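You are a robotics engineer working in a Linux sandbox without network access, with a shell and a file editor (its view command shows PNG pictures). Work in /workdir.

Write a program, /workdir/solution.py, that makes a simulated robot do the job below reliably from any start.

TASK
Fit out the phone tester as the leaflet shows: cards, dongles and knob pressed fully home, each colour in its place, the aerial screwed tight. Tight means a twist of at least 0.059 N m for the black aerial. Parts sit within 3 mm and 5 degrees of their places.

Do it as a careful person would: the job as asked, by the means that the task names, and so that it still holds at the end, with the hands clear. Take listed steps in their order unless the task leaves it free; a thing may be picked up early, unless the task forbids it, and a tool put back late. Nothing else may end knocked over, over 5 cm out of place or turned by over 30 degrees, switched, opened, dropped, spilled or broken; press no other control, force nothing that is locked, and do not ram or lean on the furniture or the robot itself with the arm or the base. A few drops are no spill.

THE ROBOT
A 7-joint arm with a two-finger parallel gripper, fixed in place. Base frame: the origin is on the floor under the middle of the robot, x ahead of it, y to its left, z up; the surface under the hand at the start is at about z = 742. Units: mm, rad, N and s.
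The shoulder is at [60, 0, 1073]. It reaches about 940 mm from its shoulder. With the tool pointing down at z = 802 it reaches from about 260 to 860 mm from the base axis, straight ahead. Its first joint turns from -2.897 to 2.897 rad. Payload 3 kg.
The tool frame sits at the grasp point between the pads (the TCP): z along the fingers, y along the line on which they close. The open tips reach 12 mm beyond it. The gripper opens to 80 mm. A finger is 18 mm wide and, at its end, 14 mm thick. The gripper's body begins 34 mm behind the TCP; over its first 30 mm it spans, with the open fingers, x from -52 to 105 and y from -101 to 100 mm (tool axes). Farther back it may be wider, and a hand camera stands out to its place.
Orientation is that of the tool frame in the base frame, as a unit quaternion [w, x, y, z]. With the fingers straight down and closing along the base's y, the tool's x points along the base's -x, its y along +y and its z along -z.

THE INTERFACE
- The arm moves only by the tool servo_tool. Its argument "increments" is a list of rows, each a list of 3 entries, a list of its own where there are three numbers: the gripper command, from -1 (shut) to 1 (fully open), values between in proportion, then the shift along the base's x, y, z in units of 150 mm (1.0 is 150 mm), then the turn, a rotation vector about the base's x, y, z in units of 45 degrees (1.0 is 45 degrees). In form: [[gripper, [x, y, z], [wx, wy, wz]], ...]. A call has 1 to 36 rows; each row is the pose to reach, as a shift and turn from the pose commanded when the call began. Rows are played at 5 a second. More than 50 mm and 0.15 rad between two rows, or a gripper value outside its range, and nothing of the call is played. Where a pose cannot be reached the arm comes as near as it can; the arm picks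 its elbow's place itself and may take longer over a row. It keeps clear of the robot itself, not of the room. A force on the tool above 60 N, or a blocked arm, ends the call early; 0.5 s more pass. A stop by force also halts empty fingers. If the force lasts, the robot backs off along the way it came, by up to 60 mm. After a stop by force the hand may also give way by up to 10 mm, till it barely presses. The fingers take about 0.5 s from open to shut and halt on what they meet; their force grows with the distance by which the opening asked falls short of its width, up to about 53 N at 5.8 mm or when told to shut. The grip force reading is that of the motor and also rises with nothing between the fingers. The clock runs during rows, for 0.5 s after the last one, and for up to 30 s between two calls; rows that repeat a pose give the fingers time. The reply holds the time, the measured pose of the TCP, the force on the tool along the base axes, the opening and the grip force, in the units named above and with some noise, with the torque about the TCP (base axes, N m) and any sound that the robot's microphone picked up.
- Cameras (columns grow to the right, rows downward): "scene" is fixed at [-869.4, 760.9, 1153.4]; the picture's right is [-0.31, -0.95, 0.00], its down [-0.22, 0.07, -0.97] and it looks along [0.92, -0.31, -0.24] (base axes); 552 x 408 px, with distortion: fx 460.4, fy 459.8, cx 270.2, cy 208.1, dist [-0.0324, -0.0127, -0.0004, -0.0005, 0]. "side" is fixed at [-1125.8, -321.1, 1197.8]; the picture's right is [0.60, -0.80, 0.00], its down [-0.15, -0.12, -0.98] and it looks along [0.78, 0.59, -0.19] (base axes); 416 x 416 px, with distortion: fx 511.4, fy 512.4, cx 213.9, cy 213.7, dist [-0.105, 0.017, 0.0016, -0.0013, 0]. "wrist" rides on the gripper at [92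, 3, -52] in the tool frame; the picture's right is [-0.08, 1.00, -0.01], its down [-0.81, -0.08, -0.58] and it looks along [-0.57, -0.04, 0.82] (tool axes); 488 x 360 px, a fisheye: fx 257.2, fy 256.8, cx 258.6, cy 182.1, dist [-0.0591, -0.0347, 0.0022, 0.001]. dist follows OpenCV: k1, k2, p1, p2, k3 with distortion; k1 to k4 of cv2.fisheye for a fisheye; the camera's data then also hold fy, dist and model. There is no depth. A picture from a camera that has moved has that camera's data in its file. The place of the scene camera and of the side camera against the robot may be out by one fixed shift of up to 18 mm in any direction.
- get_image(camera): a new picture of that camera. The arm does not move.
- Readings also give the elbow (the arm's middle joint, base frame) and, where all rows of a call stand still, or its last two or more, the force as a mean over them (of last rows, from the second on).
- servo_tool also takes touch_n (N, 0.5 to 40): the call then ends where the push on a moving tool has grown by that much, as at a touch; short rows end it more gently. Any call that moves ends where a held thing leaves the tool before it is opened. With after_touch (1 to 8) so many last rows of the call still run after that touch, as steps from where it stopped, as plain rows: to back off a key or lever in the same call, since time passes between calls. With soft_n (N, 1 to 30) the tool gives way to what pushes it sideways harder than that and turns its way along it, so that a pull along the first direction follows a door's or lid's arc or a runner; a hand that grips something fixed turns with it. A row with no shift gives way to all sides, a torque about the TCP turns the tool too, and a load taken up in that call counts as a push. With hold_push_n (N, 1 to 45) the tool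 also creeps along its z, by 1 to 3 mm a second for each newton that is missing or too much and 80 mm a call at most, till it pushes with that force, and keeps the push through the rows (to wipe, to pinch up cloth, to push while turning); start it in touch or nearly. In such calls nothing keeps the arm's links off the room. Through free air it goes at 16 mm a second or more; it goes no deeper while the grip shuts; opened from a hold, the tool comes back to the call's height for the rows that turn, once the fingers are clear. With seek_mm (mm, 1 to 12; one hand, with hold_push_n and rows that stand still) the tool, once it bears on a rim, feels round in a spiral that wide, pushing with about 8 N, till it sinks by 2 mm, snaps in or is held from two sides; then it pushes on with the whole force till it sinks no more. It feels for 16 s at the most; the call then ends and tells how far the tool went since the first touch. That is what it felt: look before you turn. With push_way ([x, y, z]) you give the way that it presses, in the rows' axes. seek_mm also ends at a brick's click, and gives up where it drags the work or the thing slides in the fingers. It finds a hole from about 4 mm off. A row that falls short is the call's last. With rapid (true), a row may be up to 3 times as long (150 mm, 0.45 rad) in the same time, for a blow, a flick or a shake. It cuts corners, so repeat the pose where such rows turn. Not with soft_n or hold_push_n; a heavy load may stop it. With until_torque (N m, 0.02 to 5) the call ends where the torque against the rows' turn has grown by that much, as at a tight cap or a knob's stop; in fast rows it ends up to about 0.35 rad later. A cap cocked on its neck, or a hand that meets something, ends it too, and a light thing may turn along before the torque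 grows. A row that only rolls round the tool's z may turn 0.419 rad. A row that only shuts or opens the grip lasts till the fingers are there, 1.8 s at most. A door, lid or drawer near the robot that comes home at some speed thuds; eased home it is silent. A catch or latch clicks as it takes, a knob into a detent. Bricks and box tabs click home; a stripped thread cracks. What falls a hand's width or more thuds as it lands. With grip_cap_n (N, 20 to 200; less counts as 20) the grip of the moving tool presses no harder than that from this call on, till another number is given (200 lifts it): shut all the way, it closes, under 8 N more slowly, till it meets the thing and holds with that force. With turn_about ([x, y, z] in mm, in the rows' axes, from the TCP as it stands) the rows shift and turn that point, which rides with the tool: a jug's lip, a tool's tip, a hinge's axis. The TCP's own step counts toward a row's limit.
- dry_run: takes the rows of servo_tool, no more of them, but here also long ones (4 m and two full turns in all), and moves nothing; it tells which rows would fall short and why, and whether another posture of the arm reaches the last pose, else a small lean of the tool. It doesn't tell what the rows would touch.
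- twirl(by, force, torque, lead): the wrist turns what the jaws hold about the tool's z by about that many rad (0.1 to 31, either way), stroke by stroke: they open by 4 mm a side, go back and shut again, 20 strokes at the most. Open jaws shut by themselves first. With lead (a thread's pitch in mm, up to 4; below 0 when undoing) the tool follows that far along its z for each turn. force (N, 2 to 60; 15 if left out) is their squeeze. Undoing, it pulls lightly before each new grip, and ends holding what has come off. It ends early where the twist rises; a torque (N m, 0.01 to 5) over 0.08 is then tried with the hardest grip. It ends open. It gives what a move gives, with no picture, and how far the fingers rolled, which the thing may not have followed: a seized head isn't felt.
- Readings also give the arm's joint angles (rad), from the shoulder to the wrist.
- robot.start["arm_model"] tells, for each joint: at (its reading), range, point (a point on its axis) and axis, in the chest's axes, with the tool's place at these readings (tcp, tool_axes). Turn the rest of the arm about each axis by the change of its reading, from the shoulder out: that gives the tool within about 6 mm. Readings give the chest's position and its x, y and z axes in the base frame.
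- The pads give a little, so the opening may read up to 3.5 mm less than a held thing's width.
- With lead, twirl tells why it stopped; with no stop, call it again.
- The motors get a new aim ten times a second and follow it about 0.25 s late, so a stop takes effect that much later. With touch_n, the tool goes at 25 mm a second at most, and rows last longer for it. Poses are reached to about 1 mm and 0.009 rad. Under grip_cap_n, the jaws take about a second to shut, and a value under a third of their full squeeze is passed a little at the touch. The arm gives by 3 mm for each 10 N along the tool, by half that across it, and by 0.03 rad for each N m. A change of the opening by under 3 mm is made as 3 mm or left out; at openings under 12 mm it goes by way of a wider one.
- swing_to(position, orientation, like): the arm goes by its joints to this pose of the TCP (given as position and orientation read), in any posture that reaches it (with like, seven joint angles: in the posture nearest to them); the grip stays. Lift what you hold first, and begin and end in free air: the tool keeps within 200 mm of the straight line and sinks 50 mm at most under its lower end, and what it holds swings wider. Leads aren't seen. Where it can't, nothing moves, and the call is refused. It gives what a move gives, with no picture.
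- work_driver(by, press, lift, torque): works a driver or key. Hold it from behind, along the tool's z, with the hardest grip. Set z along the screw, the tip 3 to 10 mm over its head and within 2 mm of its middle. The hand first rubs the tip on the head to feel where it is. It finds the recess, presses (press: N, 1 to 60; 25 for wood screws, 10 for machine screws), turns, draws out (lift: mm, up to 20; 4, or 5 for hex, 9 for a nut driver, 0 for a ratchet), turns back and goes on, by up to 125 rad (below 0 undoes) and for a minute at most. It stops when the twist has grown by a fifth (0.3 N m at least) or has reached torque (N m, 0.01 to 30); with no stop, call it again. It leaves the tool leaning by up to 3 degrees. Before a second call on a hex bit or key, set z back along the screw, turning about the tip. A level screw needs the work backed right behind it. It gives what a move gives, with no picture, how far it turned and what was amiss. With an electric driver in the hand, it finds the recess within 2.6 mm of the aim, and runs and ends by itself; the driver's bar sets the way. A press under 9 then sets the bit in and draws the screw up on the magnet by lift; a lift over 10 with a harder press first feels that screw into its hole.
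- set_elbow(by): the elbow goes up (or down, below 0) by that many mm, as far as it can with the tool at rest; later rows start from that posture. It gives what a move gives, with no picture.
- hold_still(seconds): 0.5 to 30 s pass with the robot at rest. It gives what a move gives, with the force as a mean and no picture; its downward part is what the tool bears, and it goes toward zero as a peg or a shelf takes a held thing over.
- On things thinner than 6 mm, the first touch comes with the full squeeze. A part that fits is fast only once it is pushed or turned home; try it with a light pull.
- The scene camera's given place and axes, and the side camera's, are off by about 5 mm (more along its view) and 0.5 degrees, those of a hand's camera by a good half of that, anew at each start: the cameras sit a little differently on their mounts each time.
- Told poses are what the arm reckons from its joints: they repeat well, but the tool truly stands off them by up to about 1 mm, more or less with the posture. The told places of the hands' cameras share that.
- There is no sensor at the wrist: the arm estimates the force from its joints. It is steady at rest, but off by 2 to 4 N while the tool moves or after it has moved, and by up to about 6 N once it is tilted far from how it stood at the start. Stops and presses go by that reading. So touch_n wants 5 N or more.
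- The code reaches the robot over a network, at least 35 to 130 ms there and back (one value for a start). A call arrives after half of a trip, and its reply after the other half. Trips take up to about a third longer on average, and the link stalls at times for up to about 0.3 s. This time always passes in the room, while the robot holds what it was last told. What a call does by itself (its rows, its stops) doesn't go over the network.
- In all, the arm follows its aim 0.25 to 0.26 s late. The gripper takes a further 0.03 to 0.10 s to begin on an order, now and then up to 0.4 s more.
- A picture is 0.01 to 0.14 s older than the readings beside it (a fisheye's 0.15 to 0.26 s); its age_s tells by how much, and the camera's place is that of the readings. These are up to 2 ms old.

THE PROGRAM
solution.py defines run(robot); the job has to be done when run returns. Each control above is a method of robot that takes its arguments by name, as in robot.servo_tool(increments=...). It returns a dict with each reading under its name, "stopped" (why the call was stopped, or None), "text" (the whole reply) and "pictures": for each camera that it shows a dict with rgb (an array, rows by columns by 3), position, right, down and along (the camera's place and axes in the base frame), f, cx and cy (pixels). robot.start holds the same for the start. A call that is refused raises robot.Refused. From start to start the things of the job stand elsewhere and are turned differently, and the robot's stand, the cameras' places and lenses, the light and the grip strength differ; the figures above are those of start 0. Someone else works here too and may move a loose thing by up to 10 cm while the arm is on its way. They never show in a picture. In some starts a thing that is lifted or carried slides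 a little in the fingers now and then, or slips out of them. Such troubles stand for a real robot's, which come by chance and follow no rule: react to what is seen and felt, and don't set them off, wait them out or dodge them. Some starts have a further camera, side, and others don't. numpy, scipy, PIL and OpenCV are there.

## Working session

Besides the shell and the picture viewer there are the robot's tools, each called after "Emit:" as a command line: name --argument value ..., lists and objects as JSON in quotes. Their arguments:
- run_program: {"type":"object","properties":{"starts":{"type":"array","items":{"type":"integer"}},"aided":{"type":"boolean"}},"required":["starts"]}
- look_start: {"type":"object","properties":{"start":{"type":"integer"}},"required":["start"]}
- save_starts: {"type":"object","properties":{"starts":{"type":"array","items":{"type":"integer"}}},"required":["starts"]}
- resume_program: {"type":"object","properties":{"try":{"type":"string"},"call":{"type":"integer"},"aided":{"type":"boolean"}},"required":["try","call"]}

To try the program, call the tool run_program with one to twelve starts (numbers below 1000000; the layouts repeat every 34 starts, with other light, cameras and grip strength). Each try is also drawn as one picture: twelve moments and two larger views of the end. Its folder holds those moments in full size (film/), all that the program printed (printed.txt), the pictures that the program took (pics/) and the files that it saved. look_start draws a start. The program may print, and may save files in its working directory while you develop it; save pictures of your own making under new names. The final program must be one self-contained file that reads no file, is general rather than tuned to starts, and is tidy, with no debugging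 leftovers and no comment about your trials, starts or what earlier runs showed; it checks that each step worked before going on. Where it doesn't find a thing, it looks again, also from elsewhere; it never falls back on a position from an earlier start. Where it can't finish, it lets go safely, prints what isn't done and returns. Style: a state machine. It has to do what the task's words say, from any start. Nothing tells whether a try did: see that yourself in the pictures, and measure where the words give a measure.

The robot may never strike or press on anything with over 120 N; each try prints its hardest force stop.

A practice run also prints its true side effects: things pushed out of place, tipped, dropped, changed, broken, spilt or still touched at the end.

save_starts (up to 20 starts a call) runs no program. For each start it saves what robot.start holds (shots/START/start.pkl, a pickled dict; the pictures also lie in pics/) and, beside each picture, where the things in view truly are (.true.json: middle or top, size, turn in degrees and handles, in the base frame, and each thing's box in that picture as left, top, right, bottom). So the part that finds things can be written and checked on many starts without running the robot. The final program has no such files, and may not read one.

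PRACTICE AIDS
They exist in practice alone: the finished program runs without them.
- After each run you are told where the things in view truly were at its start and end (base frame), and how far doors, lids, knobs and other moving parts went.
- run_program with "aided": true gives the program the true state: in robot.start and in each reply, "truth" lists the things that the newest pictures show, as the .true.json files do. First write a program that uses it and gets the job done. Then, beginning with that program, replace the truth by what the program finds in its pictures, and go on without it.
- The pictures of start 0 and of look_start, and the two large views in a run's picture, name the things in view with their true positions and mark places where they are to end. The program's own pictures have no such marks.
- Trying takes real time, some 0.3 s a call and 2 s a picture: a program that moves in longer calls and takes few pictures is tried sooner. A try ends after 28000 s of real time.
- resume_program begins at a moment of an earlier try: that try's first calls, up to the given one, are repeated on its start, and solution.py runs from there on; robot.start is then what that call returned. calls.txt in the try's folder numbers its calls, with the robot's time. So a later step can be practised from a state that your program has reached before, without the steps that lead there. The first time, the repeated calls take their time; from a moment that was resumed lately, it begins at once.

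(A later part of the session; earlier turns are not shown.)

```bash
cd /workdir && cat src/70_job.py
```

```text
# ---------------------------------------------------------------------------------------------
# The job
# ---------------------------------------------------------------------------------------------

TIGHTENING_TORQUE = 0.09
CLEAR_SPOT = (0, -80, 230)              # in the tester's frame
MOST_SETBACKS, MOST_STEPS = 10, 90      # for each part

# Aim in the tester's frame, turn from straight ahead, pitch and distance of the survey's views.
SURVEY = (((0, 90, 0), 0, 0.3, 400), ((-130, -30, 0), 50, -0.2, 330), ((0, 0, BOARD), 80, 0.3, 220),
          ((0, 0, BOARD), 0, -0.4, 190), ((0, 0, BOARD), -70, 0, 200), ((130, -30, 0), -50, -0.2, 330),
          ((0, 0, 0), 0, -0.25, 380))


class State(Enum):
    LOCATE = auto()
    SURVEY = auto()
    INVENTORY = auto()
    CHOOSE = auto()
    FIND = auto()
    SWEEP = auto()
    PICK = auto()
    CARRY = auto()
    LAY = auto()
    INSERT = auto()
    PRESS = auto()
    SCREW = auto()
    CHECK = auto()
    RECOVER = auto()
    WITHDRAW = auto()
    END = auto()


class Job:
    """Each state is a method of its name, which returns the next state or raises a Setback."""

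    def __init__(self, robot):
        self.arm, self.scene, self.state = Arm(robot), Scene(), State.LOCATE
        self.leaflet, self.views = None, []
        self.part, self.place, self.stroke = None, None, None
        self.grasp, self.hold = None, None      # as it was taken, and as it was last seen
        self.steps, self.setbacks = Counter(), Counter()
        self.tries, self.just_found, self.checked = 0, None, False

    def run(self):
        while self.state is not State.END:
            state = self.state
            try:
                self.state = getattr(self, state.name.lower())()
            except Exception as setback:        # a refusal or a failed fit is a setback too
                print(f"{state.name} {self.part.name if self.part else 'bench'}: {setback}")
                self.setbacks[self.part] += 1
                self.state = State.RECOVER
            self.steps[self.part] += 1
            if state is State.WITHDRAW:
                self.state = State.END
            elif self.setbacks[self.part] >= MOST_SETBACKS or self.steps[self.part] >= MOST_STEPS:
                self.state = State.WITHDRAW
        left = [part.name for part in self.pending] if self.scene.parts else ["everything"]
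        print(f"Not done: {', '.join(left)}." if left else "The tester is fitted out.")

    # Means that the states share

    @property
    def pending(self):
        return [part for part in self.scene.parts if part.status is not Status.FITTED]

    @property
    def holding(self):
        return self.part is not None and self.part.status is Status.HELD

    def space(self, part=None):
        return Space(self.arm, self.scene, part)

    def follow(self, route):
        if not route:
            raise Setback("there is no free way")
        self.arm.move(*route)
        self.arm.raise_elbow()

    def travel(self, goal):
        space, grasp = self.space(), self.grasp if self.holding else None
        self.follow(space.route(goal, grasp) or self.unwind() and space.route(goal, grasp))

    def unwind(self):
        """Turns the wrist back, well over the bench, if it has turned over; tells whether it did."""
        arm = self.arm
        if not arm.is_wound:
            return False
        here, spot = arm.pose, self.scene.tester.world(CLEAR_SPOT)
        for rise, share in itertools.product((1, 0.8, 0.6), (1, 0.5, 0)):
            high = here.raised(rise * max(spot[2] - here.origin[2], 0))
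            way = high, high.shifted(share * (spot - high.origin) * (1, 1, 0))
            if arm.can_follow(way):
                arm.move(*way)
                arm.swing_over(spot)
                return True
        return False

    def look(self, target, turn, pitch, distance, earlier=()):
        """A view of the target, from as nearly that side as there is room for, and unlike the
        earlier ones. Each setback moves the viewpoint a little."""
        arm, space, gazes = self.arm, self.space(), []
        self.unwind()
        arm.jaws(WIDE_OPEN)
        heading = self.scene.tester.yaw + QUARTER + turn + 0.25 * np.sin(2 * self.setbacks[self.part])
        for swerve, tilt, back in itertools.product(np.arange(-180, 180, 20) * DEG, (0, 0.2, -0.2, 0.4, 0.6),
                                                    (0, 50, 120)):
            axes = hand_axes(heading + swerve, pitch + tilt)
            gaze = Pose(target - axes @ arm.camera.world((0, 0, distance + back)), axes)
            repeats = any(view.camera.axes[:, 2] @ axes @ arm.camera.axes[:, 2] > 0.88 for view in earlier)
            gazes.append((abs(swerve) + 2 * abs(tilt) + 0.006 * back + 3 * repeats, gaze))
        routes = (space.route(gaze) for _, gaze in ranked(gazes) if space.gap(gaze, WIDE_OPEN) > 18)
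        self.follow(next(filter(None, routes), None))
        return arm.view()

    def look_round(self, target, distance):
        views = []
        for turn in np.array([-95, 0, 95]) * DEG * np.sign(self.arm.posture(self.arm.pose).roll):
            views.append(self.look(target, turn, 0, distance, views))
        return views

    def hover(self, tool, opening):
        """Goes over the part and checks that it is still there. Gives the tool's pose for it."""
        part = self.part
        self.arm.jaws(opening + 18)
        self.travel(backed_off(tool))
        outline = part.kind.outline if part.pose.tilt <= STANDING else part.kind.whole_outline
        found = refit([part.contrasted(self.arm.view())], part.pose, outline, Pose.level(tool.origin),
                      doubt(1.5, 1.5), self.scene.bodies(part))
        shift = found.pose.origin - part.pose.origin
        if found.support > 0.35 and length(shift) < 3.5:
            part.pose, tool = part.pose.shifted(shift / 2), tool.shifted(shift / 2)
        elif found.visible > 20 and part is not self.just_found:
            raise Setback("it is not where it was")
        self.just_found = None
        self.arm.jaws(opening)
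        return tool

    def close_in(self, tool):
        if self.arm.move(tool, stride=5, touch_n=10):
            raise Setback("the hand met something")
        self.arm.settle(tool)

    def let_go(self, status):
        part = self.part
        part.pose = part.home.pose if status is Status.FITTED else self.arm.pose.carrying(self.hold.held)
        part.status = status
        self.arm.jaws(self.grasp.opening)
        self.arm.move(backed_off(self.arm.pose), stride=10, rest=1)

    def put_down(self):
        arm = self.arm
        arm.move(arm.pose.raised(self.scene.tester.origin[2] - arm.pose.origin[2]), stride=2, touch_n=6)
        self.let_go(Status.LOST)

    # The states

    def locate(self):
        """Finds the tester, looking round the robot if it is not in sight."""
        arm, self.scene = self.arm, Scene()
        first = bearing(arm.pose.origin - arm.shoulder)
        tester = spot_tester(arm.view())
        for turn in np.array([0, -40, 40, -80, -120]) * DEG:
            if tester is None:
                spot = arm.shoulder + 510 * towards(first + turn)
                spot[2] = ROUGH_BENCH_HEIGHT + 300
                self.travel(Pose(spot, hand_axes(first + turn)))
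                tester = spot_tester(arm.view())
        if tester is None:
            raise Setback("the tester was not found")
        self.scene.tester = tester
        return State.SURVEY

    def survey(self):
        """Views the bench from all sides, and sets the camera's mount right on the tester."""
        scene, tester = self.scene, self.scene.tester
        self.views, self.leaflet = [], None
        for aim, turn, pitch, distance in SURVEY:
            self.views.append(self.look(tester.world(aim), turn * DEG, pitch, distance))
            if self.leaflet is None:
                self.leaflet = find_leaflet(self.views[0], tester).sure("the leaflet")
                scene.fixtures = [Body(sheet_of(self.leaflet), SHEET)]
        for spread, wide in ((doubt(8, 8, 6, yaw=1.5, size=0.02), True), (doubt(1, 1, 1), False)):
            fits = [fit([view], tester, tester_outline, spread, wide=wide) for view in self.views]
            traces = [found.traces[0] for found in fits if found.support > 0.7]
            if len(traces) < 4:
                raise Setback("the tester was not seen well")
            tester = calibrate(traces, tester, self.arm.mount)
        self.leaflet = find_leaflet(self.views[0], tester).sure("the leaflet")
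        scene.tester = tester
        scene.fixtures = [Body(sheet_of(self.leaflet), SHEET), Body(tester, TESTER_CASE),
                          Body(tester, TESTER_FITTINGS)]
        return State.INVENTORY

    def inventory(self):
        """Reads the leaflet, and lists each part with where it is and where it belongs."""
        scene, tester, views, parts = self.scene, self.scene.tester, self.views, []
        views.append(self.look(sheet_of(self.leaflet).world((*PLAN_MIDDLE, 0)),
                               wrap(self.leaflet.yaw - tester.yaw), 0.15, 240))
        white, plan = read_plan(views[-1], self.leaflet)

        def add(kind, name, pose, spot, turn=0.0, colour=None):
            paints = [colour if paint is None else white / PAPER * paint for paint in kind.paints]
            home = Place(tester.child((*spot, kind.home), turn), kind.turns,
                         tester.scale * (kind.mouth - kind.home))
            parts.append(Part(kind, name, paints, home, pose))

        def screens():
            return scene.fixtures + [Body(part.pose, part.kind.solids) for part in parts]

        for kind in (CARD, DONGLE):
            rack = find_rack(views, tester, kind, screens()).sure(f"the {kind.name}s' rack")
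            stock = read_rack(views, rack, kind, white)
            scene.fixtures.append(Body(rack, kind.rack))
            scene.seats[kind] = [Place(pose, 2, rack.scale * (kind.rack[0].high[2] - kind.rest))
                                 for pose, _ in stock.values()]
            farthest_first = -1 if tester.local(rack.origin)[0] < 0 else 1
            for name, spot, turn in plan[kind][::farthest_first]:
                pose, colour = stock[name]
                add(kind, f"{name} {kind.name}", pose, spot, turn, colour)
        greys = [view.sorted_against(white * STEEL) for view in views]
        for kind, spot, its_views in ((KNOB, SHAFT, greys), (AERIAL, STUD, views)):
            found = find_standing(its_views, tester.child(kind.rest * UP), 380, kind, screens())
            add(kind, kind.name, found.sure(f"the {kind.name}", 0.53 - 0.04 * self.setbacks[None]), spot)
        scene.fixtures.append(Body(parts[-1].pose.child(-AERIAL.rest * UP), AERIAL_STAND))
        scene.seats[AERIAL] = [Place(parts[-1].pose, AERIAL.turns, 0)]
        scene.parts = parts
        return State.CHOOSE

    def choose(self):
        """Chooses a part of the leaflet's present step, and how to bring it home. Before that, a
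        loose part that could not be grasped where it is when its turn comes is moved."""
        scene, pending = self.scene, self.pending
        if not pending:
            return State.WITHDRAW if self.checked else State.CHECK
        for part in sorted(pending, key=lambda part: (part.status is not Status.LOST,
                                                      not part.sits_in(part.home), not scene.is_loose(part))):
            self.part, space = part, self.space(part)
            if part.status is Status.LOST:
                return State.FIND
            if part.sits_in(part.home):
                return State.SCREW if part.kind is AERIAL else State.PRESS
            plan = part.kind is pending[0].kind and space.way_home(part.pose)
            if not plan and scene.is_loose(part) and not space.later().way_home(part.pose):
                plan = space.way_aside() if part.pose.tilt <= STANDING else space.way_into_the_open()
            if plan:
                break
        else:
            self.part = pending[0]
            plan = self.setbacks[self.part] and self.space(self.part).way_into_the_open()
        if not plan:
            raise Setback("there is no room to grasp it")
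        if isinstance(plan, Stroke):
            self.stroke = plan
            return State.SWEEP
        self.grasp, self.place = plan
        return State.PICK

    def find(self):
        """Looks for a part round where it was last, and then all over the bench."""
        part, scene = self.part, self.scene

        def ground(point):
            return replace(scene.tester, origin=np.append(point[:2], scene.tester.origin[2]))

        def best_pose(views, spot, half_width):
            finder = find_knob if part.kind is KNOB else find_part
            return finder(views, ground(spot), half_width, part, scene.bodies(), scene.free_seats(part))

        all_over = [scene.tester.world((x, -30, 0)) for x in (-150, 150)]
        for aims, distance, half_width in (([part.pose.origin], 290, 160), (all_over, 360, 380)):
            views = [view for aim in aims for view in self.look_round(ground(aim).origin, distance)]
            middle = best_pose(views, np.mean(aims, axis=0), half_width)[1].world(part.kind.middle)
            merit, pose = best_pose(views + self.look_round(middle, 190), middle, 65)
            self.note = merit
            if merit > 0.8 - 0.03 * self.setbacks[part]:
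                part.pose, part.status, self.just_found = pose, Status.WAITING, part
                return State.CHOOSE
        raise Setback("it was not found")

    def sweep(self):
        """Moves a part that the fingers cannot get round toward the open."""
        arm, part, stroke = self.arm, self.part, self.stroke
        part.misgrips.append(part.pose.within(stroke.start))
        part.strokes.append((part.pose, stroke))
        arm.jaws(0)
        self.travel(stroke.start.raised(HOVER))
        self.close_in(stroke.start.raised(8 * stroke.drags))
        if not stroke.drags:
            arm.move(stroke.start.shifted(stroke.shift), stride=5, touch_n=8)
        elif arm.move(stroke.start.raised(-6), stride=1.5, touch_n=6):
            arm.move(*[arm.pose] * 4, arm.pose.shifted(stroke.shift), stride=4, hold_push_n=8, push_way=[0, 0, -1])
        part.pose, part.status = part.pose.shifted(stroke.shift), Status.LOST
        arm.move(arm.pose.shifted(HOVER * UP - 4 * stroke.way), stride=10)
        return State.FIND

    def pick(self):
        """Takes the part, and lifts it off its seat."""
        arm, part, grasp = self.arm, self.part, self.grasp
        tool = self.hover(part.pose.holder(grasp.held), grasp.opening)
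        shallow = grasp.bite < 6
        part.misgrips.append(grasp.held)
        self.close_in(backed_off(tool, 4 * shallow))
        if shallow:
            arm.move(backed_off(tool, -4), stride=1, touch_n=5)
        offset = (part.pose.within(arm.pose).origin - grasp.held.origin) * (1, 0, 1)
        arm.jaws(0)
        if not (grasp.width - 4 if self.place.steady else 0.6) < arm.opening < grasp.width + 3.5:
            raise Setback("the jaws did not close on it")
        if part.pose.tilt > STANDING and arm.move(arm.pose.raised(15), stride=2, touch_n=20):
            raise Setback("the jaws have caught something fixed")
        part.misgrips.pop()
        self.grasp, part.status = replace(grasp, held=grasp.held.shifted(offset)), Status.HELD
        self.hold, self.tries = self.grasp, 0
        arm.move(tool.raised(HOVER), stride=8, rest=1)
        return State.CARRY

    def carry(self):
        """Brings the part over its place, and looks whether it has slid down in the fingers.
        Whether it has also turned is harder to see, and is asked only once it has not gone in."""
        arm, grasp, place = self.arm, self.grasp, self.place
        self.tries += 1
        self.travel(self.space().placing(grasp, place)[1].raised(place.depth + 20))
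        if not place.steady:
            return State.LAY
        view = self.part.contrasted(arm.view())
        frame, spread = ((view.tool, doubt(x=2, y=0.3, z=2.5, pitch=4)) if self.tries == 2
                         else (Pose.level(view.tool.origin), doubt(x=0.6, y=0.6, z=4)))
        found = refit([view], view.tool.carrying(grasp.held), grasp.kind.outline, frame, spread)
        held = found.pose.within(view.tool)
        has_slid = found.support > 0.6 and length(held.origin - grasp.held.origin) > 4
        self.hold = replace(grasp, held=held) if has_slid else grasp
        return State.INSERT

    def lay(self):
        """Lays the part down in the open, to be taken anew."""
        self.put_down()
        return State.FIND

    def insert(self):
        """Feels the part into its place. In its home, a push fit is pressed till it snaps."""
        arm, part, place = self.arm, self.part, self.place
        _, tool = self.space().placing(self.hold, place)
        self.close_in(tool.raised(place.depth + 8))
        unloaded, arm.snapped = arm.force, False
        arm.move(tool.raised(-4), stride=1.5, touch_n=6)
        if place.depth and not arm.snapped and arm.pose.origin[2] > tool.origin[2] + 2 and not arm.seek():
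            raise Setback("it did not go in")
        push_fit = place is part.home and part.kind is not AERIAL
        if push_fit and not arm.snapped:
            arm.press(unloaded, 44, tool.origin[2] - 4 - length(self.hold.held.origin - self.grasp.held.origin))
            if not arm.snapped and abs((arm.pose.origin - tool.origin) @ place.pose.axes[:, 1]) > 3:
                raise Setback("it went down beside its place")
        self.let_go(Status.FITTED if arm.snapped else Status.LOST if push_fit else Status.WAITING)
        return State.CHOOSE

    def press(self):
        """Presses a part that stands in its home with the shut fingertips."""
        arm, part = self.arm, self.part
        tool = self.space(part).over(part.home.pose.world(part.kind.top * UP) + FINGERTIP * UP, 0)
        arm.jaws(0)
        self.travel(tool.raised(part.home.depth + 12))
        unloaded, arm.snapped = arm.force, False
        arm.move(tool.raised(-4), stride=1.5, touch_n=6)
        arm.press(unloaded, 48, tool.origin[2] - 4)
        height = arm.pose.origin[2] - tool.origin[2]
        arm.move(tool.raised(HOVER), stride=10)
        if not arm.snapped and abs(height) > 1.5:
            raise Setback("it did not go home")
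        part.pose, part.status = part.home.pose, Status.FITTED
        return State.CHOOSE

    def screw(self):
        """Turns the aerial on its stud till it takes the torque. Where the hand cannot stand
        upright so far out, it cranks, and twirls only a little to feel the torque."""
        arm, part = self.arm, self.part
        point = part.home.pose.world(AERIAL.grip * UP)
        outward = bearing(point - arm.shoulder)
        far = arm.posture(Pose(point, hand_axes(outward))).slack < 1
        tool = Pose(point, hand_axes(outward + 0.3, 5.5 * DEG)) if far else self.space(part).over(point, 20)
        self.hover(tool, 20)
        self.close_in(tool)
        for _ in range(5):
            if far:
                arm.crank(point, 4)
            arm.settle(tool)
            if arm.twirl(0.6 if far else 10, TIGHTENING_TORQUE, THREAD_PITCH):
                part.pose, part.status = part.home.pose, Status.FITTED
                arm.jaws(24)
                arm.move(arm.pose.raised(HOVER), stride=10)
                return State.CHOOSE
        raise Setback("it did not get tight")

    def check(self):
        """Looks the tester over once all is fitted. A part that is not seen in its home is looked for."""
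        self.checked = True
        views = self.look_round(self.scene.tester.world((0, 0, BOARD + 20)), 250)
        for part in self.scene.parts:
            if fit_in_home(views, part, self.scene.bodies(part)).support < 0.5:
                part.status = Status.LOST
        return State.CHOOSE

    def recover(self):
        """Backs off. A part that is still held is tried again or laid down, any other is looked for."""
        arm, part = self.arm, self.part
        if part is None:
            return State.LOCATE
        if self.holding and arm.opening < 1:
            back = part.pose.origin - arm.pose.origin
            part.pose = replace(part.pose, origin=arm.pose.origin + unit(back) * min(length(back), 80))
        if not self.holding or arm.opening < 1:
            part.status = Status.LOST
            arm.jaws(max(arm.asked_opening, arm.opening + 12))
        if arm.pose.origin[2] < self.scene.tester.origin[2] + 130:
            arm.move(backed_off(arm.pose), stride=8)
        if self.holding and self.tries >= 3:
            part.misgrips.append(self.grasp.held)
            space = self.space()
            self.place = min(self.scene.lying_places(part.kind, arm.pose.carrying(self.grasp.held)),
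                             key=lambda place: space.placing(self.grasp, place)[0])
        return State.CARRY if self.holding else State.FIND

    def withdraw(self):
        """Sets down what is still held, and takes the hand clear."""
        arm, tester = self.arm, self.scene.tester
        if self.holding:
            self.put_down()
        if tester:
            spot = tester.world(CLEAR_SPOT)
            self.travel(Pose(spot, hand_axes(bearing(spot - arm.shoulder))))
        return State.END


def run(robot):
    Job(robot).run()
```

```bash
cd /workdir && cat src/00_head.py src/50_arm.py
```

```text
"""Fits out the phone tester as its leaflet shows: cards, dongles, knob, aerial.

Everything is found with the wrist camera, by fitting the outlines of simple solids to the
pictures. A state machine (class Job, at the end) takes the parts one by one, and checks each
step by sight, force, depth or sound. Units: mm, rad, N and s.
"""
import copy
import itertools
from collections import Counter
from dataclasses import dataclass, field, replace
from enum import Enum, auto
from functools import lru_cache
from typing import Callable

import cv2
import numpy as np
from scipy.ndimage import gaussian_filter
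from scipy.optimize import linear_sum_assignment
from scipy.spatial import ConvexHull
from scipy.spatial.transform import Rotation

UP = np.array([0.0, 0.0, 1.0])
QUARTER = np.pi / 2
DEG = np.pi / 180


class Setback(Exception):
    """A step did not work out."""


# ---------------------------------------------------------------------------------------------
# The arm
# ---------------------------------------------------------------------------------------------

WIDE_OPEN = 80.0
UPPER_ARM, LOWER_ARM, FOREARM_KINK = 326.6, 392.8, 12.1 * DEG
HAND_LENGTH, WRIST_OFFSET = 207.0, 88.0
ARM_SPANS = (240.0, 716.5)
MOST_ROWS = 36


def hand_axes(heading, pitch=0.0, roll=0.0):
    """Fingers down and the camera facing the heading; a positive pitch raises its gaze."""
    return rotation(heading * UP) @ rotation((0, -pitch, 0)) @ rotation((roll, 0, 0)) * (-1, 1, -1)


@dataclass(frozen=True, eq=False)
class Posture:
    """How the arm stands, with its elbow up, for a pose of the tool."""
    forearm: Pose
    roll: float      # of the last joint from the middle of its range, but for the tool's lean
    slack: float     # from the arm's limits: positive with a margin, -1 at them


class Arm:
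    """Moves the robot by poses of its tool, and keeps its latest reading."""

    def __init__(self, robot):
        self.robot, self.reading, self.mount = robot, robot.start, Mount()
        model = robot.start["arm_model"]
        self.shoulder = np.add(robot.start["chest position"], model["point"][1])
        self.middle_roll, self.most_roll = np.mean(model["range"][6]), np.ptp(model["range"][6]) / 2
        self.camera = told_camera(robot.start["pictures"]["wrist"]).within(self.pose)
        self.asked_opening = WIDE_OPEN
        self.snapped = False

    @property
    def pose(self):
        return tool_pose(self.reading)

    @property
    def opening(self):
        return self.reading["width"]

    @property
    def force(self):
        return np.array(self.reading.get("mean force", self.reading["ft_force"]), float)

    @property
    def is_wound(self):
        """Whether a far lean of the tool has turned the wrist over."""
        return abs(self.reading["joint angles"][4]) > 1.1

    def forearm(self, tool, roughly):
        """The forearm's pose, given roughly its direction, toward which the wrist is bent."""
        z = tool.axes[:, 2]
        wrist = tool.origin - HAND_LENGTH * z - WRIST_OFFSET * unit(roughly - (roughly @ z) * z)
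        reach = wrist - self.shoulder
        cosine = (LOWER_ARM ** 2 + reach @ reach - UPPER_ARM ** 2) / (2 * LOWER_ARM * length(reach))
        dip = np.arccos(min(cosine, 1)) - np.arcsin(unit(reach)[2]) + FOREARM_KINK
        return Pose(wrist, rotation(bearing(reach) * UP) @ rotation((0, dip, 0)))

    def posture(self, tool):
        x, y, z = tool.axes.T
        straight = self.forearm(tool, tool.origin - self.shoulder + 200 * UP)
        forearm = self.forearm(tool, self.forearm(tool, straight.axes[:, 0]).axes[:, 0])
        outward = rotation(swing(-UP, z)) @ towards(bearing(forearm.origin - self.shoulder))
        roll, bent = (np.arctan2(way @ y, -way @ x) for way in (outward, forearm.axes[:, 0]))
        roll, added = wrap(roll - self.middle_roll), np.clip(wrap(bent - roll), -1.1, 1.1)
        span = length(forearm.origin - self.shoulder)
        slack = min(span - ARM_SPANS[0], (ARM_SPANS[1] - span) / 3,
                    (self.most_roll - max(abs(roll), abs(roll + added))) / 0.08 - 1,
                    (0.5 - z @ straight.axes[:, 2]) / 0.04)
        return Posture(forearm, roll, slack)

    def upright_between(self, start, goal):
        """The pose with the fingers down that lies half way between two poses."""
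        point = (start.origin + goal.origin) / 2
        roll = (self.posture(start).roll + self.posture(goal).roll) / 2
        return Pose(point, hand_axes(bearing(point - self.shoulder) - roll - self.middle_roll))

    def path(self, waypoints, stride, turn):
        """Poses from the first waypoint on, turning the way that the last joint allows."""
        poses = []
        for start, goal in zip(waypoints, waypoints[1:]):
            tilt, shift = swing(start.axes[:, 2], goal.axes[:, 2]), goal.origin - start.origin
            first, last, untwisted = (self.posture(pose).roll for pose in
                                      (start, goal, Pose(goal.origin, rotation(tilt) @ start.axes)))
            twist = last - first - wrap(untwisted - first)
            count = int(max(length(shift) / stride, np.hypot(length(tilt), twist) / turn)) + 1
            poses += [Pose(start.origin + share * shift,
                           rotation(share * tilt) @ start.axes @ rotation(share * twist * UP))
                      for share in np.arange(1, count + 1) / count]
        return poses

    def rows(self, poses, since):
        rows, turn = [], np.zeros(3)
        for pose in poses:
            short = rotation_vector(pose.axes @ since.axes.T)
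            turn = short if length(short - turn) < np.pi else short - 2 * np.pi * unit(short)
            rows.append([2 * self.asked_opening / WIDE_OPEN - 1,
                         ((pose.origin - since.origin) / 150).tolist(), (turn / (45 * DEG)).tolist()])
        return rows

    def can_follow(self, waypoints):
        poses = self.path([self.pose, *waypoints], 150, 0.5)
        return "would fall short" not in self.robot.dry_run(increments=self.rows(poses, self.pose))

    def note(self, reading):
        """Keeps a reading, and gives the reason why its call was stopped, if it was."""
        self.reading = reading
        self.snapped |= "snap" in str(reading.get("heard"))
        return reading["stopped"] or ""

    def move(self, *waypoints, stride=35.0, rest=2, **touch):
        """Goes through the waypoints. With touch_n, tells whether it stopped at a touch."""
        since = self.pose
        poses = self.path([since, *waypoints], stride, 0.14)
        poses += poses[-1:] * rest
        for first in range(0, len(poses), MOST_ROWS):
            some = poses[first:first + MOST_ROWS]
            stopped = self.note(self.robot.servo_tool(increments=self.rows(some, since), **touch))
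            if any(key.startswith("out of reach") for key in self.reading):
                raise Setback("the arm fell short")
            if "left the tool" in stopped:
                raise Setback("it slipped out of the fingers")
            if stopped and not touch:
                raise Setback(f"the arm was {stopped}")
            if stopped:
                return True
            since = some[-1]
        return False

    def settle(self, goal):
        """Takes out what is left of the way to a pose."""
        for _ in range(2):
            left = goal.within(self.pose)
            if length(left.origin) > 0.4 or length(rotation_vector(left.axes)) > 0.006:
                self.move(goal, stride=10)

    def raise_elbow(self):
        """Puts the elbow back up if it has wandered to one side."""
        if abs(self.posture(self.pose).forearm.local(self.reading["elbow"])[1]) > 70:
            self.note(self.robot.set_elbow(by=300))

    def swing_over(self, point):
        """Swings into the usual posture, with the fingers down at this point."""
        heading = bearing(point - self.shoulder)
        turn = np.roll(Rotation.from_matrix(hand_axes(heading)).as_quat(), 1)
        self.note(self.robot.swing_to(position=point.tolist(), orientation=turn.tolist(),
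                                      like=[heading, 0.2, 0, 2, 0, 0.9, 0]))

    def jaws(self, opening):
        opening = float(min(opening, WIDE_OPEN))
        if opening != self.asked_opening:
            self.asked_opening = opening
            self.move(self.pose, rest=1)

    def view(self):
        picture = self.robot.get_image(camera="wrist")["pictures"]["wrist"]
        return View(picture, told_camera(picture).holder(self.camera), self.opening, self.mount)

    def seek(self):
        """Feels round for the hole under the held thing, and tells whether it found one."""
        stopped = self.note(self.robot.servo_tool(increments=self.rows([self.pose] * 3, self.pose),
                                                  hold_push_n=10, seek_mm=5, push_way=[0, 0, -1]))
        return self.snapped or "it sank" in stopped

    def press(self, unloaded, most_force, lowest):
        """Presses down in steps, giving way sideways, till something snaps; then eases off."""
        start, asked = self.pose.origin, np.zeros(3)
        for _ in range(30):
            load = self.force - unloaded
            if self.snapped or load[2] > most_force or self.pose.origin[2] < lowest:
                break
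            step = np.append(0.12 * load[:2], -2.0)
            asked += step
            if self.move(self.pose.shifted(step), touch_n=40):
                return      # a stop eases the push by itself
        self.move(self.pose.shifted(self.pose.origin - start - asked), stride=5)

    def crank(self, point, strokes):
        """Screws down what stands upright at this point, with the hand leaning outward all along."""
        outward, opening = bearing(point - self.shoulder), self.asked_opening
        arc = [Pose(point, hand_axes(outward + turn * DEG, 12 * DEG)) for turn in range(63, -64, -7)]
        for _ in range(strokes):
            self.settle(arc[0])
            self.jaws(0)
            self.move(*arc)
            self.jaws(opening)

    def twirl(self, angle, torque, lead):
        """Screws down what stands between the jaws, and tells whether that took the torque."""
        return "rose to the torque" in self.note(
            self.robot.twirl(by=angle, force=30, torque=torque, lead=lead))
```

```bash
cd /workdir && cat src/60_plan.py
```

```text
# ---------------------------------------------------------------------------------------------
# Choosing grasps, places and routes that keep clear of everything
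# ---------------------------------------------------------------------------------------------

HOVER = 35.0
STEPS = (CARD, DONGLE, KNOB, AERIAL)
STANDING = 12 * DEG
LEANS = sorted(itertools.product(np.arange(-45, 31, 15) * DEG, np.arange(-14, 15, 14) * DEG), key=length)
DRAG_COSTS = {CARD: -70, DONGLE: 15, KNOB: 200, AERIAL: 200}    # round parts roll from under a finger
SPARE_SPOTS = [(x, y, 0) for y in (-120, -165) for x in (-45, 105, -110, 30)]


@dataclass(frozen=True, eq=False)
class Place:
    pose: Pose       # of a part that sits there
    turns: int       # in so many equal turns it may sit there
    depth: float     # by so much it sinks in
    steady: bool = True


class Status(Enum):
    WAITING = auto()
    HELD = auto()
    LOST = auto()
    FITTED = auto()


@dataclass(eq=False)
class Part:
    kind: Kind
    name: str
    paints: list
    home: Place
    pose: Pose       # where it was last known to be
    status: Status = Status.WAITING
    misgrips: list = field(default_factory=list)   # its poses in the tool at failed picks and at strokes
    strokes: list = field(default_factory=list)    # (its pose, the stroke) for those that it has had

    def contrasted(self, view):
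        """The view in which to look for the outline of its kind."""
        return view.sorted_against(self.paints[0]) if self.kind is KNOB else view

    def sits_in(self, place):
        offset = self.pose.origin - place.pose.origin
        return length(offset[:2]) < 3 and offset[2] < place.depth + 1 and self.pose.tilt < 10 * DEG


class Scene:
    """What is known of the things on the bench."""

    def __init__(self):
        self.tester, self.fixtures, self.parts = None, [], []
        self.seats = {kind: [] for kind in STEPS}

    def bodies(self, without=None, done=()):
        """All but one part; parts of the steps that are taken as done are in their homes."""
        return self.fixtures + [
            Body(part.home.pose if part.kind in done else part.pose, part.kind.solids)
            for part in self.parts
            if part is not without and part.status in (Status.WAITING, Status.FITTED)]

    def is_loose(self, part):
        return not any(part.sits_in(place) for place in (part.home, *self.seats[part.kind]))

    def free_seats(self, part):
        others = [other for other in self.parts if other is not part and other.status is Status.WAITING]
        return [seat for seat in self.seats[part.kind] if not any(other.sits_in(seat) for other in others)]

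    def standing_places(self, kind):
        spots = [Place(self.tester.child(spot), kind.turns, 0) for spot in SPARE_SPOTS]
        return spots if kind.is_round else self.seats[kind]

    def lying_places(self, kind, pose):
        """Places at the spare spots where the part leans as it does at this pose."""
        middle, lowest = pose.world(kind.middle), Body(pose, kind.solids).surface()[:, 2].min()
        for spot, yaw in itertools.product(SPARE_SPOTS, np.arange(0, 360, 30) * DEG):
            shift = self.tester.world(spot) - (*middle[:2], lowest)
            yield Place(pose.turned(yaw * UP, middle).shifted(shift), 1, 0, steady=False)


@dataclass(frozen=True, eq=False)
class Grasp:
    kind: Kind
    held: Pose       # the part within the tool's frame
    width: float
    opening: float
    bite: float      # by so much the fingertips reach under the grasp point


@dataclass(frozen=True, eq=False)
class Stroke:
    """A move of the shut fingertips that pushes a fallen part along, or drags it by its top."""
    start: Pose
    way: np.ndarray
    distance: int
    drags: bool

    @property
    def shift(self):
        return self.distance * self.way


def way_out(tool):
    """The most upward direction in which open jaws can leave what is between them."""
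    return unit(UP - tool.axes[2, 1] * tool.axes[:, 1])


def backed_off(tool, distance=HOVER):
    return tool.shifted(distance * way_out(tool))


def fingertips_at(point, axes, opening):
    """The pose of the tool over a point, with the fingertips as low as that point."""
    tool = Pose(point, axes)
    return tool.raised(point[2] - Body(tool, fingers(opening)).corners()[:, 2].min())


def lean_of(tool):
    return np.pi - tool.tilt


def apart(one, other):
    """How much two poses differ, with 2 degrees counting as a millimetre."""
    between = one.within(other)
    return length(between.origin) + length(rotation_vector(between.axes)) / (2 * DEG)


def free_run(is_free, most):
    """The longest distance, in steps of 10 mm, up to which all is free."""
    return max(itertools.takewhile(is_free, range(0, most + 1, 10)), default=0)


def ranked(scored):
    return sorted((entry for entry in scored if entry[0] < np.inf), key=lambda entry: entry[0])


def least(scored):
    return min(scored, key=lambda entry: entry[0], default=(np.inf, None))


class Space:
    """The free room for the arm while it deals with one part."""
    PLENTY = 25.0

    def __init__(self, arm, scene, part=None, done=()):
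        self.arm, self.scene, self.part = arm, scene, part
        self.bench = scene.tester.origin[2] if scene.tester else ROUGH_BENCH_HEIGHT
        self.points = np.hstack([np.empty((3, 0))]
                                + [body.surface().T for body in scene.bodies(part, done)]).copy()
        self.camera = (Box(*(arm.camera.world((0, 0, -8))[:, None] + (0, 0))),)

    def gap_to(self, body, margin=0.0):
        corners, reach = body.corners(), self.PLENTY + margin
        low, high = corners.min(axis=0), corners.max(axis=0)
        near = ((self.points > low[:, None] - reach) & (self.points < high[:, None] + reach)).all(axis=0)
        return min(body.distance(self.points.T[near]).min(initial=reach), low[2] - self.bench) - margin

    def gap(self, tool, opening, grasp=None, slack=0.0):
        """The room round the arm, and round what it holds; negative if it cannot be there."""
        bodies = [(Body(tool, fingers(round(opening))), 0), (Body(tool, self.camera), CAMERA_RADIUS),
                  (Body(tool, HAND), 1.5)]
        if grasp:
            bodies.append((Body(tool.carrying(grasp.held), grasp.kind.solids), 0))
        gap = self.PLENTY
        for body, margin in bodies:
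            gap = min(gap, self.gap_to(body, margin))
            if gap < 0:
                return gap
        posture = self.arm.posture(tool)
        return min(gap, self.gap_to(Body(posture.forearm, FOREARM))) if posture.slack > slack else -1.0

    def awkwardness(self, tool, opening):
        """Small for a roomy pose with the wrist in mid range, infinite for an impossible one."""
        if self.gap(tool, opening) < 0.2 or self.arm.posture(tool.raised(80)).slack < -0.5:
            return np.inf
        tightness = 4 / max(self.gap(backed_off(tool, 2), opening), 0.2)
        posture = self.arm.posture(tool)
        return tightness + (posture.roll / self.arm.most_roll) ** 6 + 0.5 * max(1 - posture.slack, 0)

    def route(self, goal, grasp=None):
        """Waypoints to the goal, over whatever stands between, or None."""
        arm, start = self.arm, self.arm.pose

        def free_ways(upright):
            for level in min(start.origin[2], goal.origin[2]) + np.arange(0, 250, 12):
                first, last = (pose.raised(max(level - pose.origin[2], 0)) for pose in (start, goal))
                over = [first, arm.upright_between(first, last), last] if upright else [first, last]
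                if all(self.gap(pose, arm.opening, grasp, -1) > 10
                       for pose in over + arm.path(over, 15, 0.12)):
                    yield [*over, goal]

        ways = (way for upright in (False, True) for way in itertools.islice(free_ways(upright), 0, 5, 4))
        return next(filter(arm.can_follow, ways), None)

    def grasp_at(self, tool, pose, width, clearance):
        """(awkwardness, grasp) with the tool here or, on a fallen part, as deep as it can go."""
        opening, bite = round(width) + clearance, np.abs(way_out(tool) @ tool.axes) @ (9, 0, FINGERTIP)
        back = int(bite - 1) if pose.tilt > STANDING else 0
        while back > 0 and self.gap(backed_off(tool, back - 1), opening) > 0.3:
            back -= 1
        tool, bite = backed_off(tool, back), bite - back
        failures = sum(apart(pose.holder(held), tool) < 6 for held in self.part.misgrips)
        return (self.awkwardness(tool, opening) + max(3 - bite, 0) + 2 * failures ** 2,
                Grasp(self.part.kind, pose.within(tool), width, opening, bite))

    def grasps(self, pose):
        """(awkwardness, grasp) for the ways to take the part squarely at this pose."""
        kind, size, stands = self.part.kind, pose.scale, pose.tilt <= STANDING
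        sides = 4 if not kind.is_round else kind.turns if stands else 2
        spots = [(kind.grip, 0), (kind.grip, 4.5)] if stands else [(height, 0) for height in kind.fallen_grips]
        pitches, found = np.arange(-90, 91, 5 if stands and kind.is_round else 2.5) * DEG, {}
        for (height, short), side, pitch in itertools.product(spots, range(sides), pitches):
            heading = 2 * np.pi * side / sides + kind.is_round * bearing(pose.axes[2])
            by_edges = sides == 4 and side % 2
            tool = pose.carrying(Pose(size * height * UP, hand_axes(heading, pitch)))
            if lean_of(tool) < 55 * DEG and abs(tool.axes[2, 1]) < 0.7:
                tool = tool.child(-(kind.inset + short) * UP)
                cost, grasp = self.grasp_at(tool, pose, size * kind.widths[by_edges], 12)
                found.setdefault((height, short, pitch, side * (sides <= 4)), []).append(
                    (cost + 2 * np.hypot(pitch, lean_of(tool)) + 2 * by_edges + 0.8 * short, grasp))
        return ranked(least(alike) for alike in found.values())

    def pinches(self):
        """Like grasps, but from any side and anywhere along the part, which may turn in the jaws."""
        kind, pose, found = self.part.kind, self.part.pose, []
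        points = Body(pose, kind.solids).surface(2)
        for lean, share, heading in itertools.product(LEANS, np.arange(0.2, 1, 0.15), range(0, 360, 15)):
            tool = Pose(pose.world(share * kind.top * UP),
                        hand_axes(bearing(pose.axes[:, 2]) + heading * DEG, *lean))
            beside, across, _ = tool.local(points).T
            between = np.abs(beside) < 10
            low, high = across[between].min(), across[between].max()
            turn = (np.ptp(across) > high - low + 3) * np.arcsin(0.99 * abs(tool.axes[:, 1] @ pose.axes[:, 2]))
            if high - low < WIDE_OPEN - 18 and turn < 48 * DEG:
                cost, grasp = self.grasp_at(tool.child((0, (low + high) / 2, 0)), pose, high - low, 8)
                on_pads = across[between & (pose.holder(grasp.held).local(points)[:, 2] < FINGERTIP - 3)]
                if len(on_pads) and np.ptp(on_pads) > 0.85 * grasp.width:
                    found.append((cost + 4 * turn + 2 * lean_of(tool) + 3 * abs(share - 0.6), grasp))
        return ranked(found)

    def placing(self, grasp, place):
        """The awkwardness and the tool's pose for the best way to set a held part in a place."""
        tools = [place.pose.child(yaw=2 * np.pi * turn / place.turns).holder(grasp.held)
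                 for turn in range(place.turns)]
        return least((self.awkwardness(tool, grasp.opening), tool) for tool in tools)

    def best_grasp(self, grasps, place):
        """The best of these grasps for bringing the part to a place, or None."""
        best = np.inf, None
        if self.gap_to(Body(place.pose.raised(place.depth + 4), self.part.kind.solids)) > 3:
            for cost, grasp in grasps:
                if cost < best[0]:
                    best = least([best, (cost + self.placing(grasp, place)[0], grasp)])
        return best[1]

    def leg(self, grasps, places, leads_on):
        """The grasp and the first of these places to bring the part to, if it leads on."""
        for place in places:
            grasp = self.best_grasp(grasps, place)
            if grasp and leads_on(place):
                return grasp, place
        return None

    def way_home(self, pose):
        """The first leg from a pose: home, or to a place where the part can be taken anew."""
        home = self.part.home
        return self.leg(self.grasps(pose), [home, *self.scene.standing_places(self.part.kind)],
                        lambda place: place is home or self.best_grasp(self.grasps(place.pose), home))

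    def later(self):
        """The space once all other parts up to this part's step are fitted."""
        return Space(self.arm, self.scene, self.part, STEPS[:STEPS.index(self.part.kind) + 1])

    def way_aside(self):
        """A leg that stands the part on a spare spot, from which there will be a way home."""
        later = self.later()
        return self.leg(self.grasps(self.part.pose), self.scene.standing_places(self.part.kind),
                        lambda place: later.way_home(place.pose))

    def way_into_the_open(self):
        """For a part that cannot be taken squarely: a leg by a pinch, or else a stroke."""
        return self.way_by_pinch() or self.scene.is_loose(self.part) and self.sweep()

    def way_by_pinch(self):
        """A leg that lays the part on a spare spot, from which there will be a way home."""
        kind, later = self.part.kind, self.later()
        pinches, places = self.pinches(), list(self.scene.lying_places(kind, self.part.pose))

        @lru_cache(None)
        def leads_on(place, yaw=0.0):
            lying = kind.settled(place.pose, self.bench)
            return later.way_home(lying.turned(yaw * UP, lying.world(kind.middle)))

        def surely_leads_on(place):
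            return all(leads_on(place, yaw * DEG) for yaw in (-12, 12))

        return self.leg(pinches[:4], places, surely_leads_on) or self.leg(pinches[:30], places, leads_on)

    def can_shift(self, shift):
        return self.gap_to(Body(self.part.pose.shifted(shift + 2 * UP), self.part.kind.solids)) > -1.5

    def roomy_shifts(self):
        """Shifts of the fallen part after which there would be room for several pinches across it."""
        pose, ticks = self.part.pose, range(-210, 211, 14)
        corners, heading = Body(pose, self.part.kind.solids).corners(), bearing(pose.axes[:, 2])
        under = np.append(corners.mean(axis=0)[:2], corners[:, 2].min() + 2)
        opening = round(np.ptp(corners @ towards(heading + QUARTER))) + 20
        tools = [fingertips_at(under, hand_axes(heading + turn, *lean), opening)
                 for lean in LEANS for turn in (0, np.pi)]
        shifts = filter(self.can_shift, np.array(list(itertools.product(ticks, ticks, [0]))))
        return np.reshape([shift for shift in shifts
                           if sum(self.gap(tool.shifted(shift), opening) > 1 for tool in tools) > 3], (-1, 3))

    def strokes(self, heading, drags):
        """The longest strokes this way, for various poses of the hand."""
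        pose, way = self.part.pose, towards(heading)
        points, middle = Body(pose, self.part.kind.solids).surface(3), pose.world(self.part.kind.middle)
        most = free_run(lambda run: self.can_shift(run * way), 160)
        turns = sorted(np.arange(0, 360, 15) * DEG, key=lambda turn: -np.cos(4 * turn))
        line = Pose.level((*middle[:2], points[:, 2].min()), heading)
        approach, starts = ((-UP, [(0, 0, 80), (10, 0, 80)]) if drags
                            else (way, [(-80, aside, rise) for rise in (1.2, 6.5) for aside in (0, 7, -7)]))
        for lean, turn, start in itertools.product(LEANS * (most > 10), turns, starts):
            tool = fingertips_at(line.world(start), hand_axes(heading + turn, *lean), 0)
            ahead = Body(tool, fingers(0)).entry(points, -approach).min()
            tool = tool.shifted(min(ahead - 4 * (not drags), 80) * approach)
            if ahead < 80 and all(apart(pose.holder(held), tool) > 6 for held in self.part.misgrips):
                distance = free_run(lambda run: self.gap(tool.shifted(run * way), 0) > 0.5, most)
                if distance > 10:
                    yield Stroke(tool, way, distance, drags)

    def sweep(self):
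        """The stroke that brings the fallen part nearest to where there is room, or None."""
        roomy = self.roomy_shifts()
        strokes = [replace(stroke, distance=distance)
                   for turn, drags in itertools.product(np.arange(0, 360, 15) * DEG, (False, True))
                   for stroke in itertools.islice(self.strokes(self.scene.tester.yaw + turn, drags), 12)
                   for distance in range(20, stroke.distance + 1, 10)]
        futile = Counter(stroke.drags for pose, stroke in self.part.strokes if apart(pose, self.part.pose) < 12)
        return least((np.sort(length(roomy - stroke.shift))[:5].sum() / 5 + 0.1 * stroke.distance
                      + stroke.drags * DRAG_COSTS[self.part.kind] + 100 * futile[stroke.drags], stroke)
                     for stroke in strokes)[1]

    def over(self, point, opening):
        """The roomiest pose of the tool at a point. It leans only if it has to."""
        outward = towards(bearing(point - self.arm.shoulder))
        for lean in np.arange(0, 9, 0.5) * DEG:
            tools = [Pose(point, rotation(lean * np.cross(outward, UP)) @ hand_axes(heading))
                     for heading in self.scene.tester.yaw + np.arange(0, 360, 15) * DEG]
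            cost, tool = least((self.awkwardness(tool, opening), tool) for tool in tools)
            if cost < np.inf:
                return tool
        raise Setback("there is no room for the hand over it")
```

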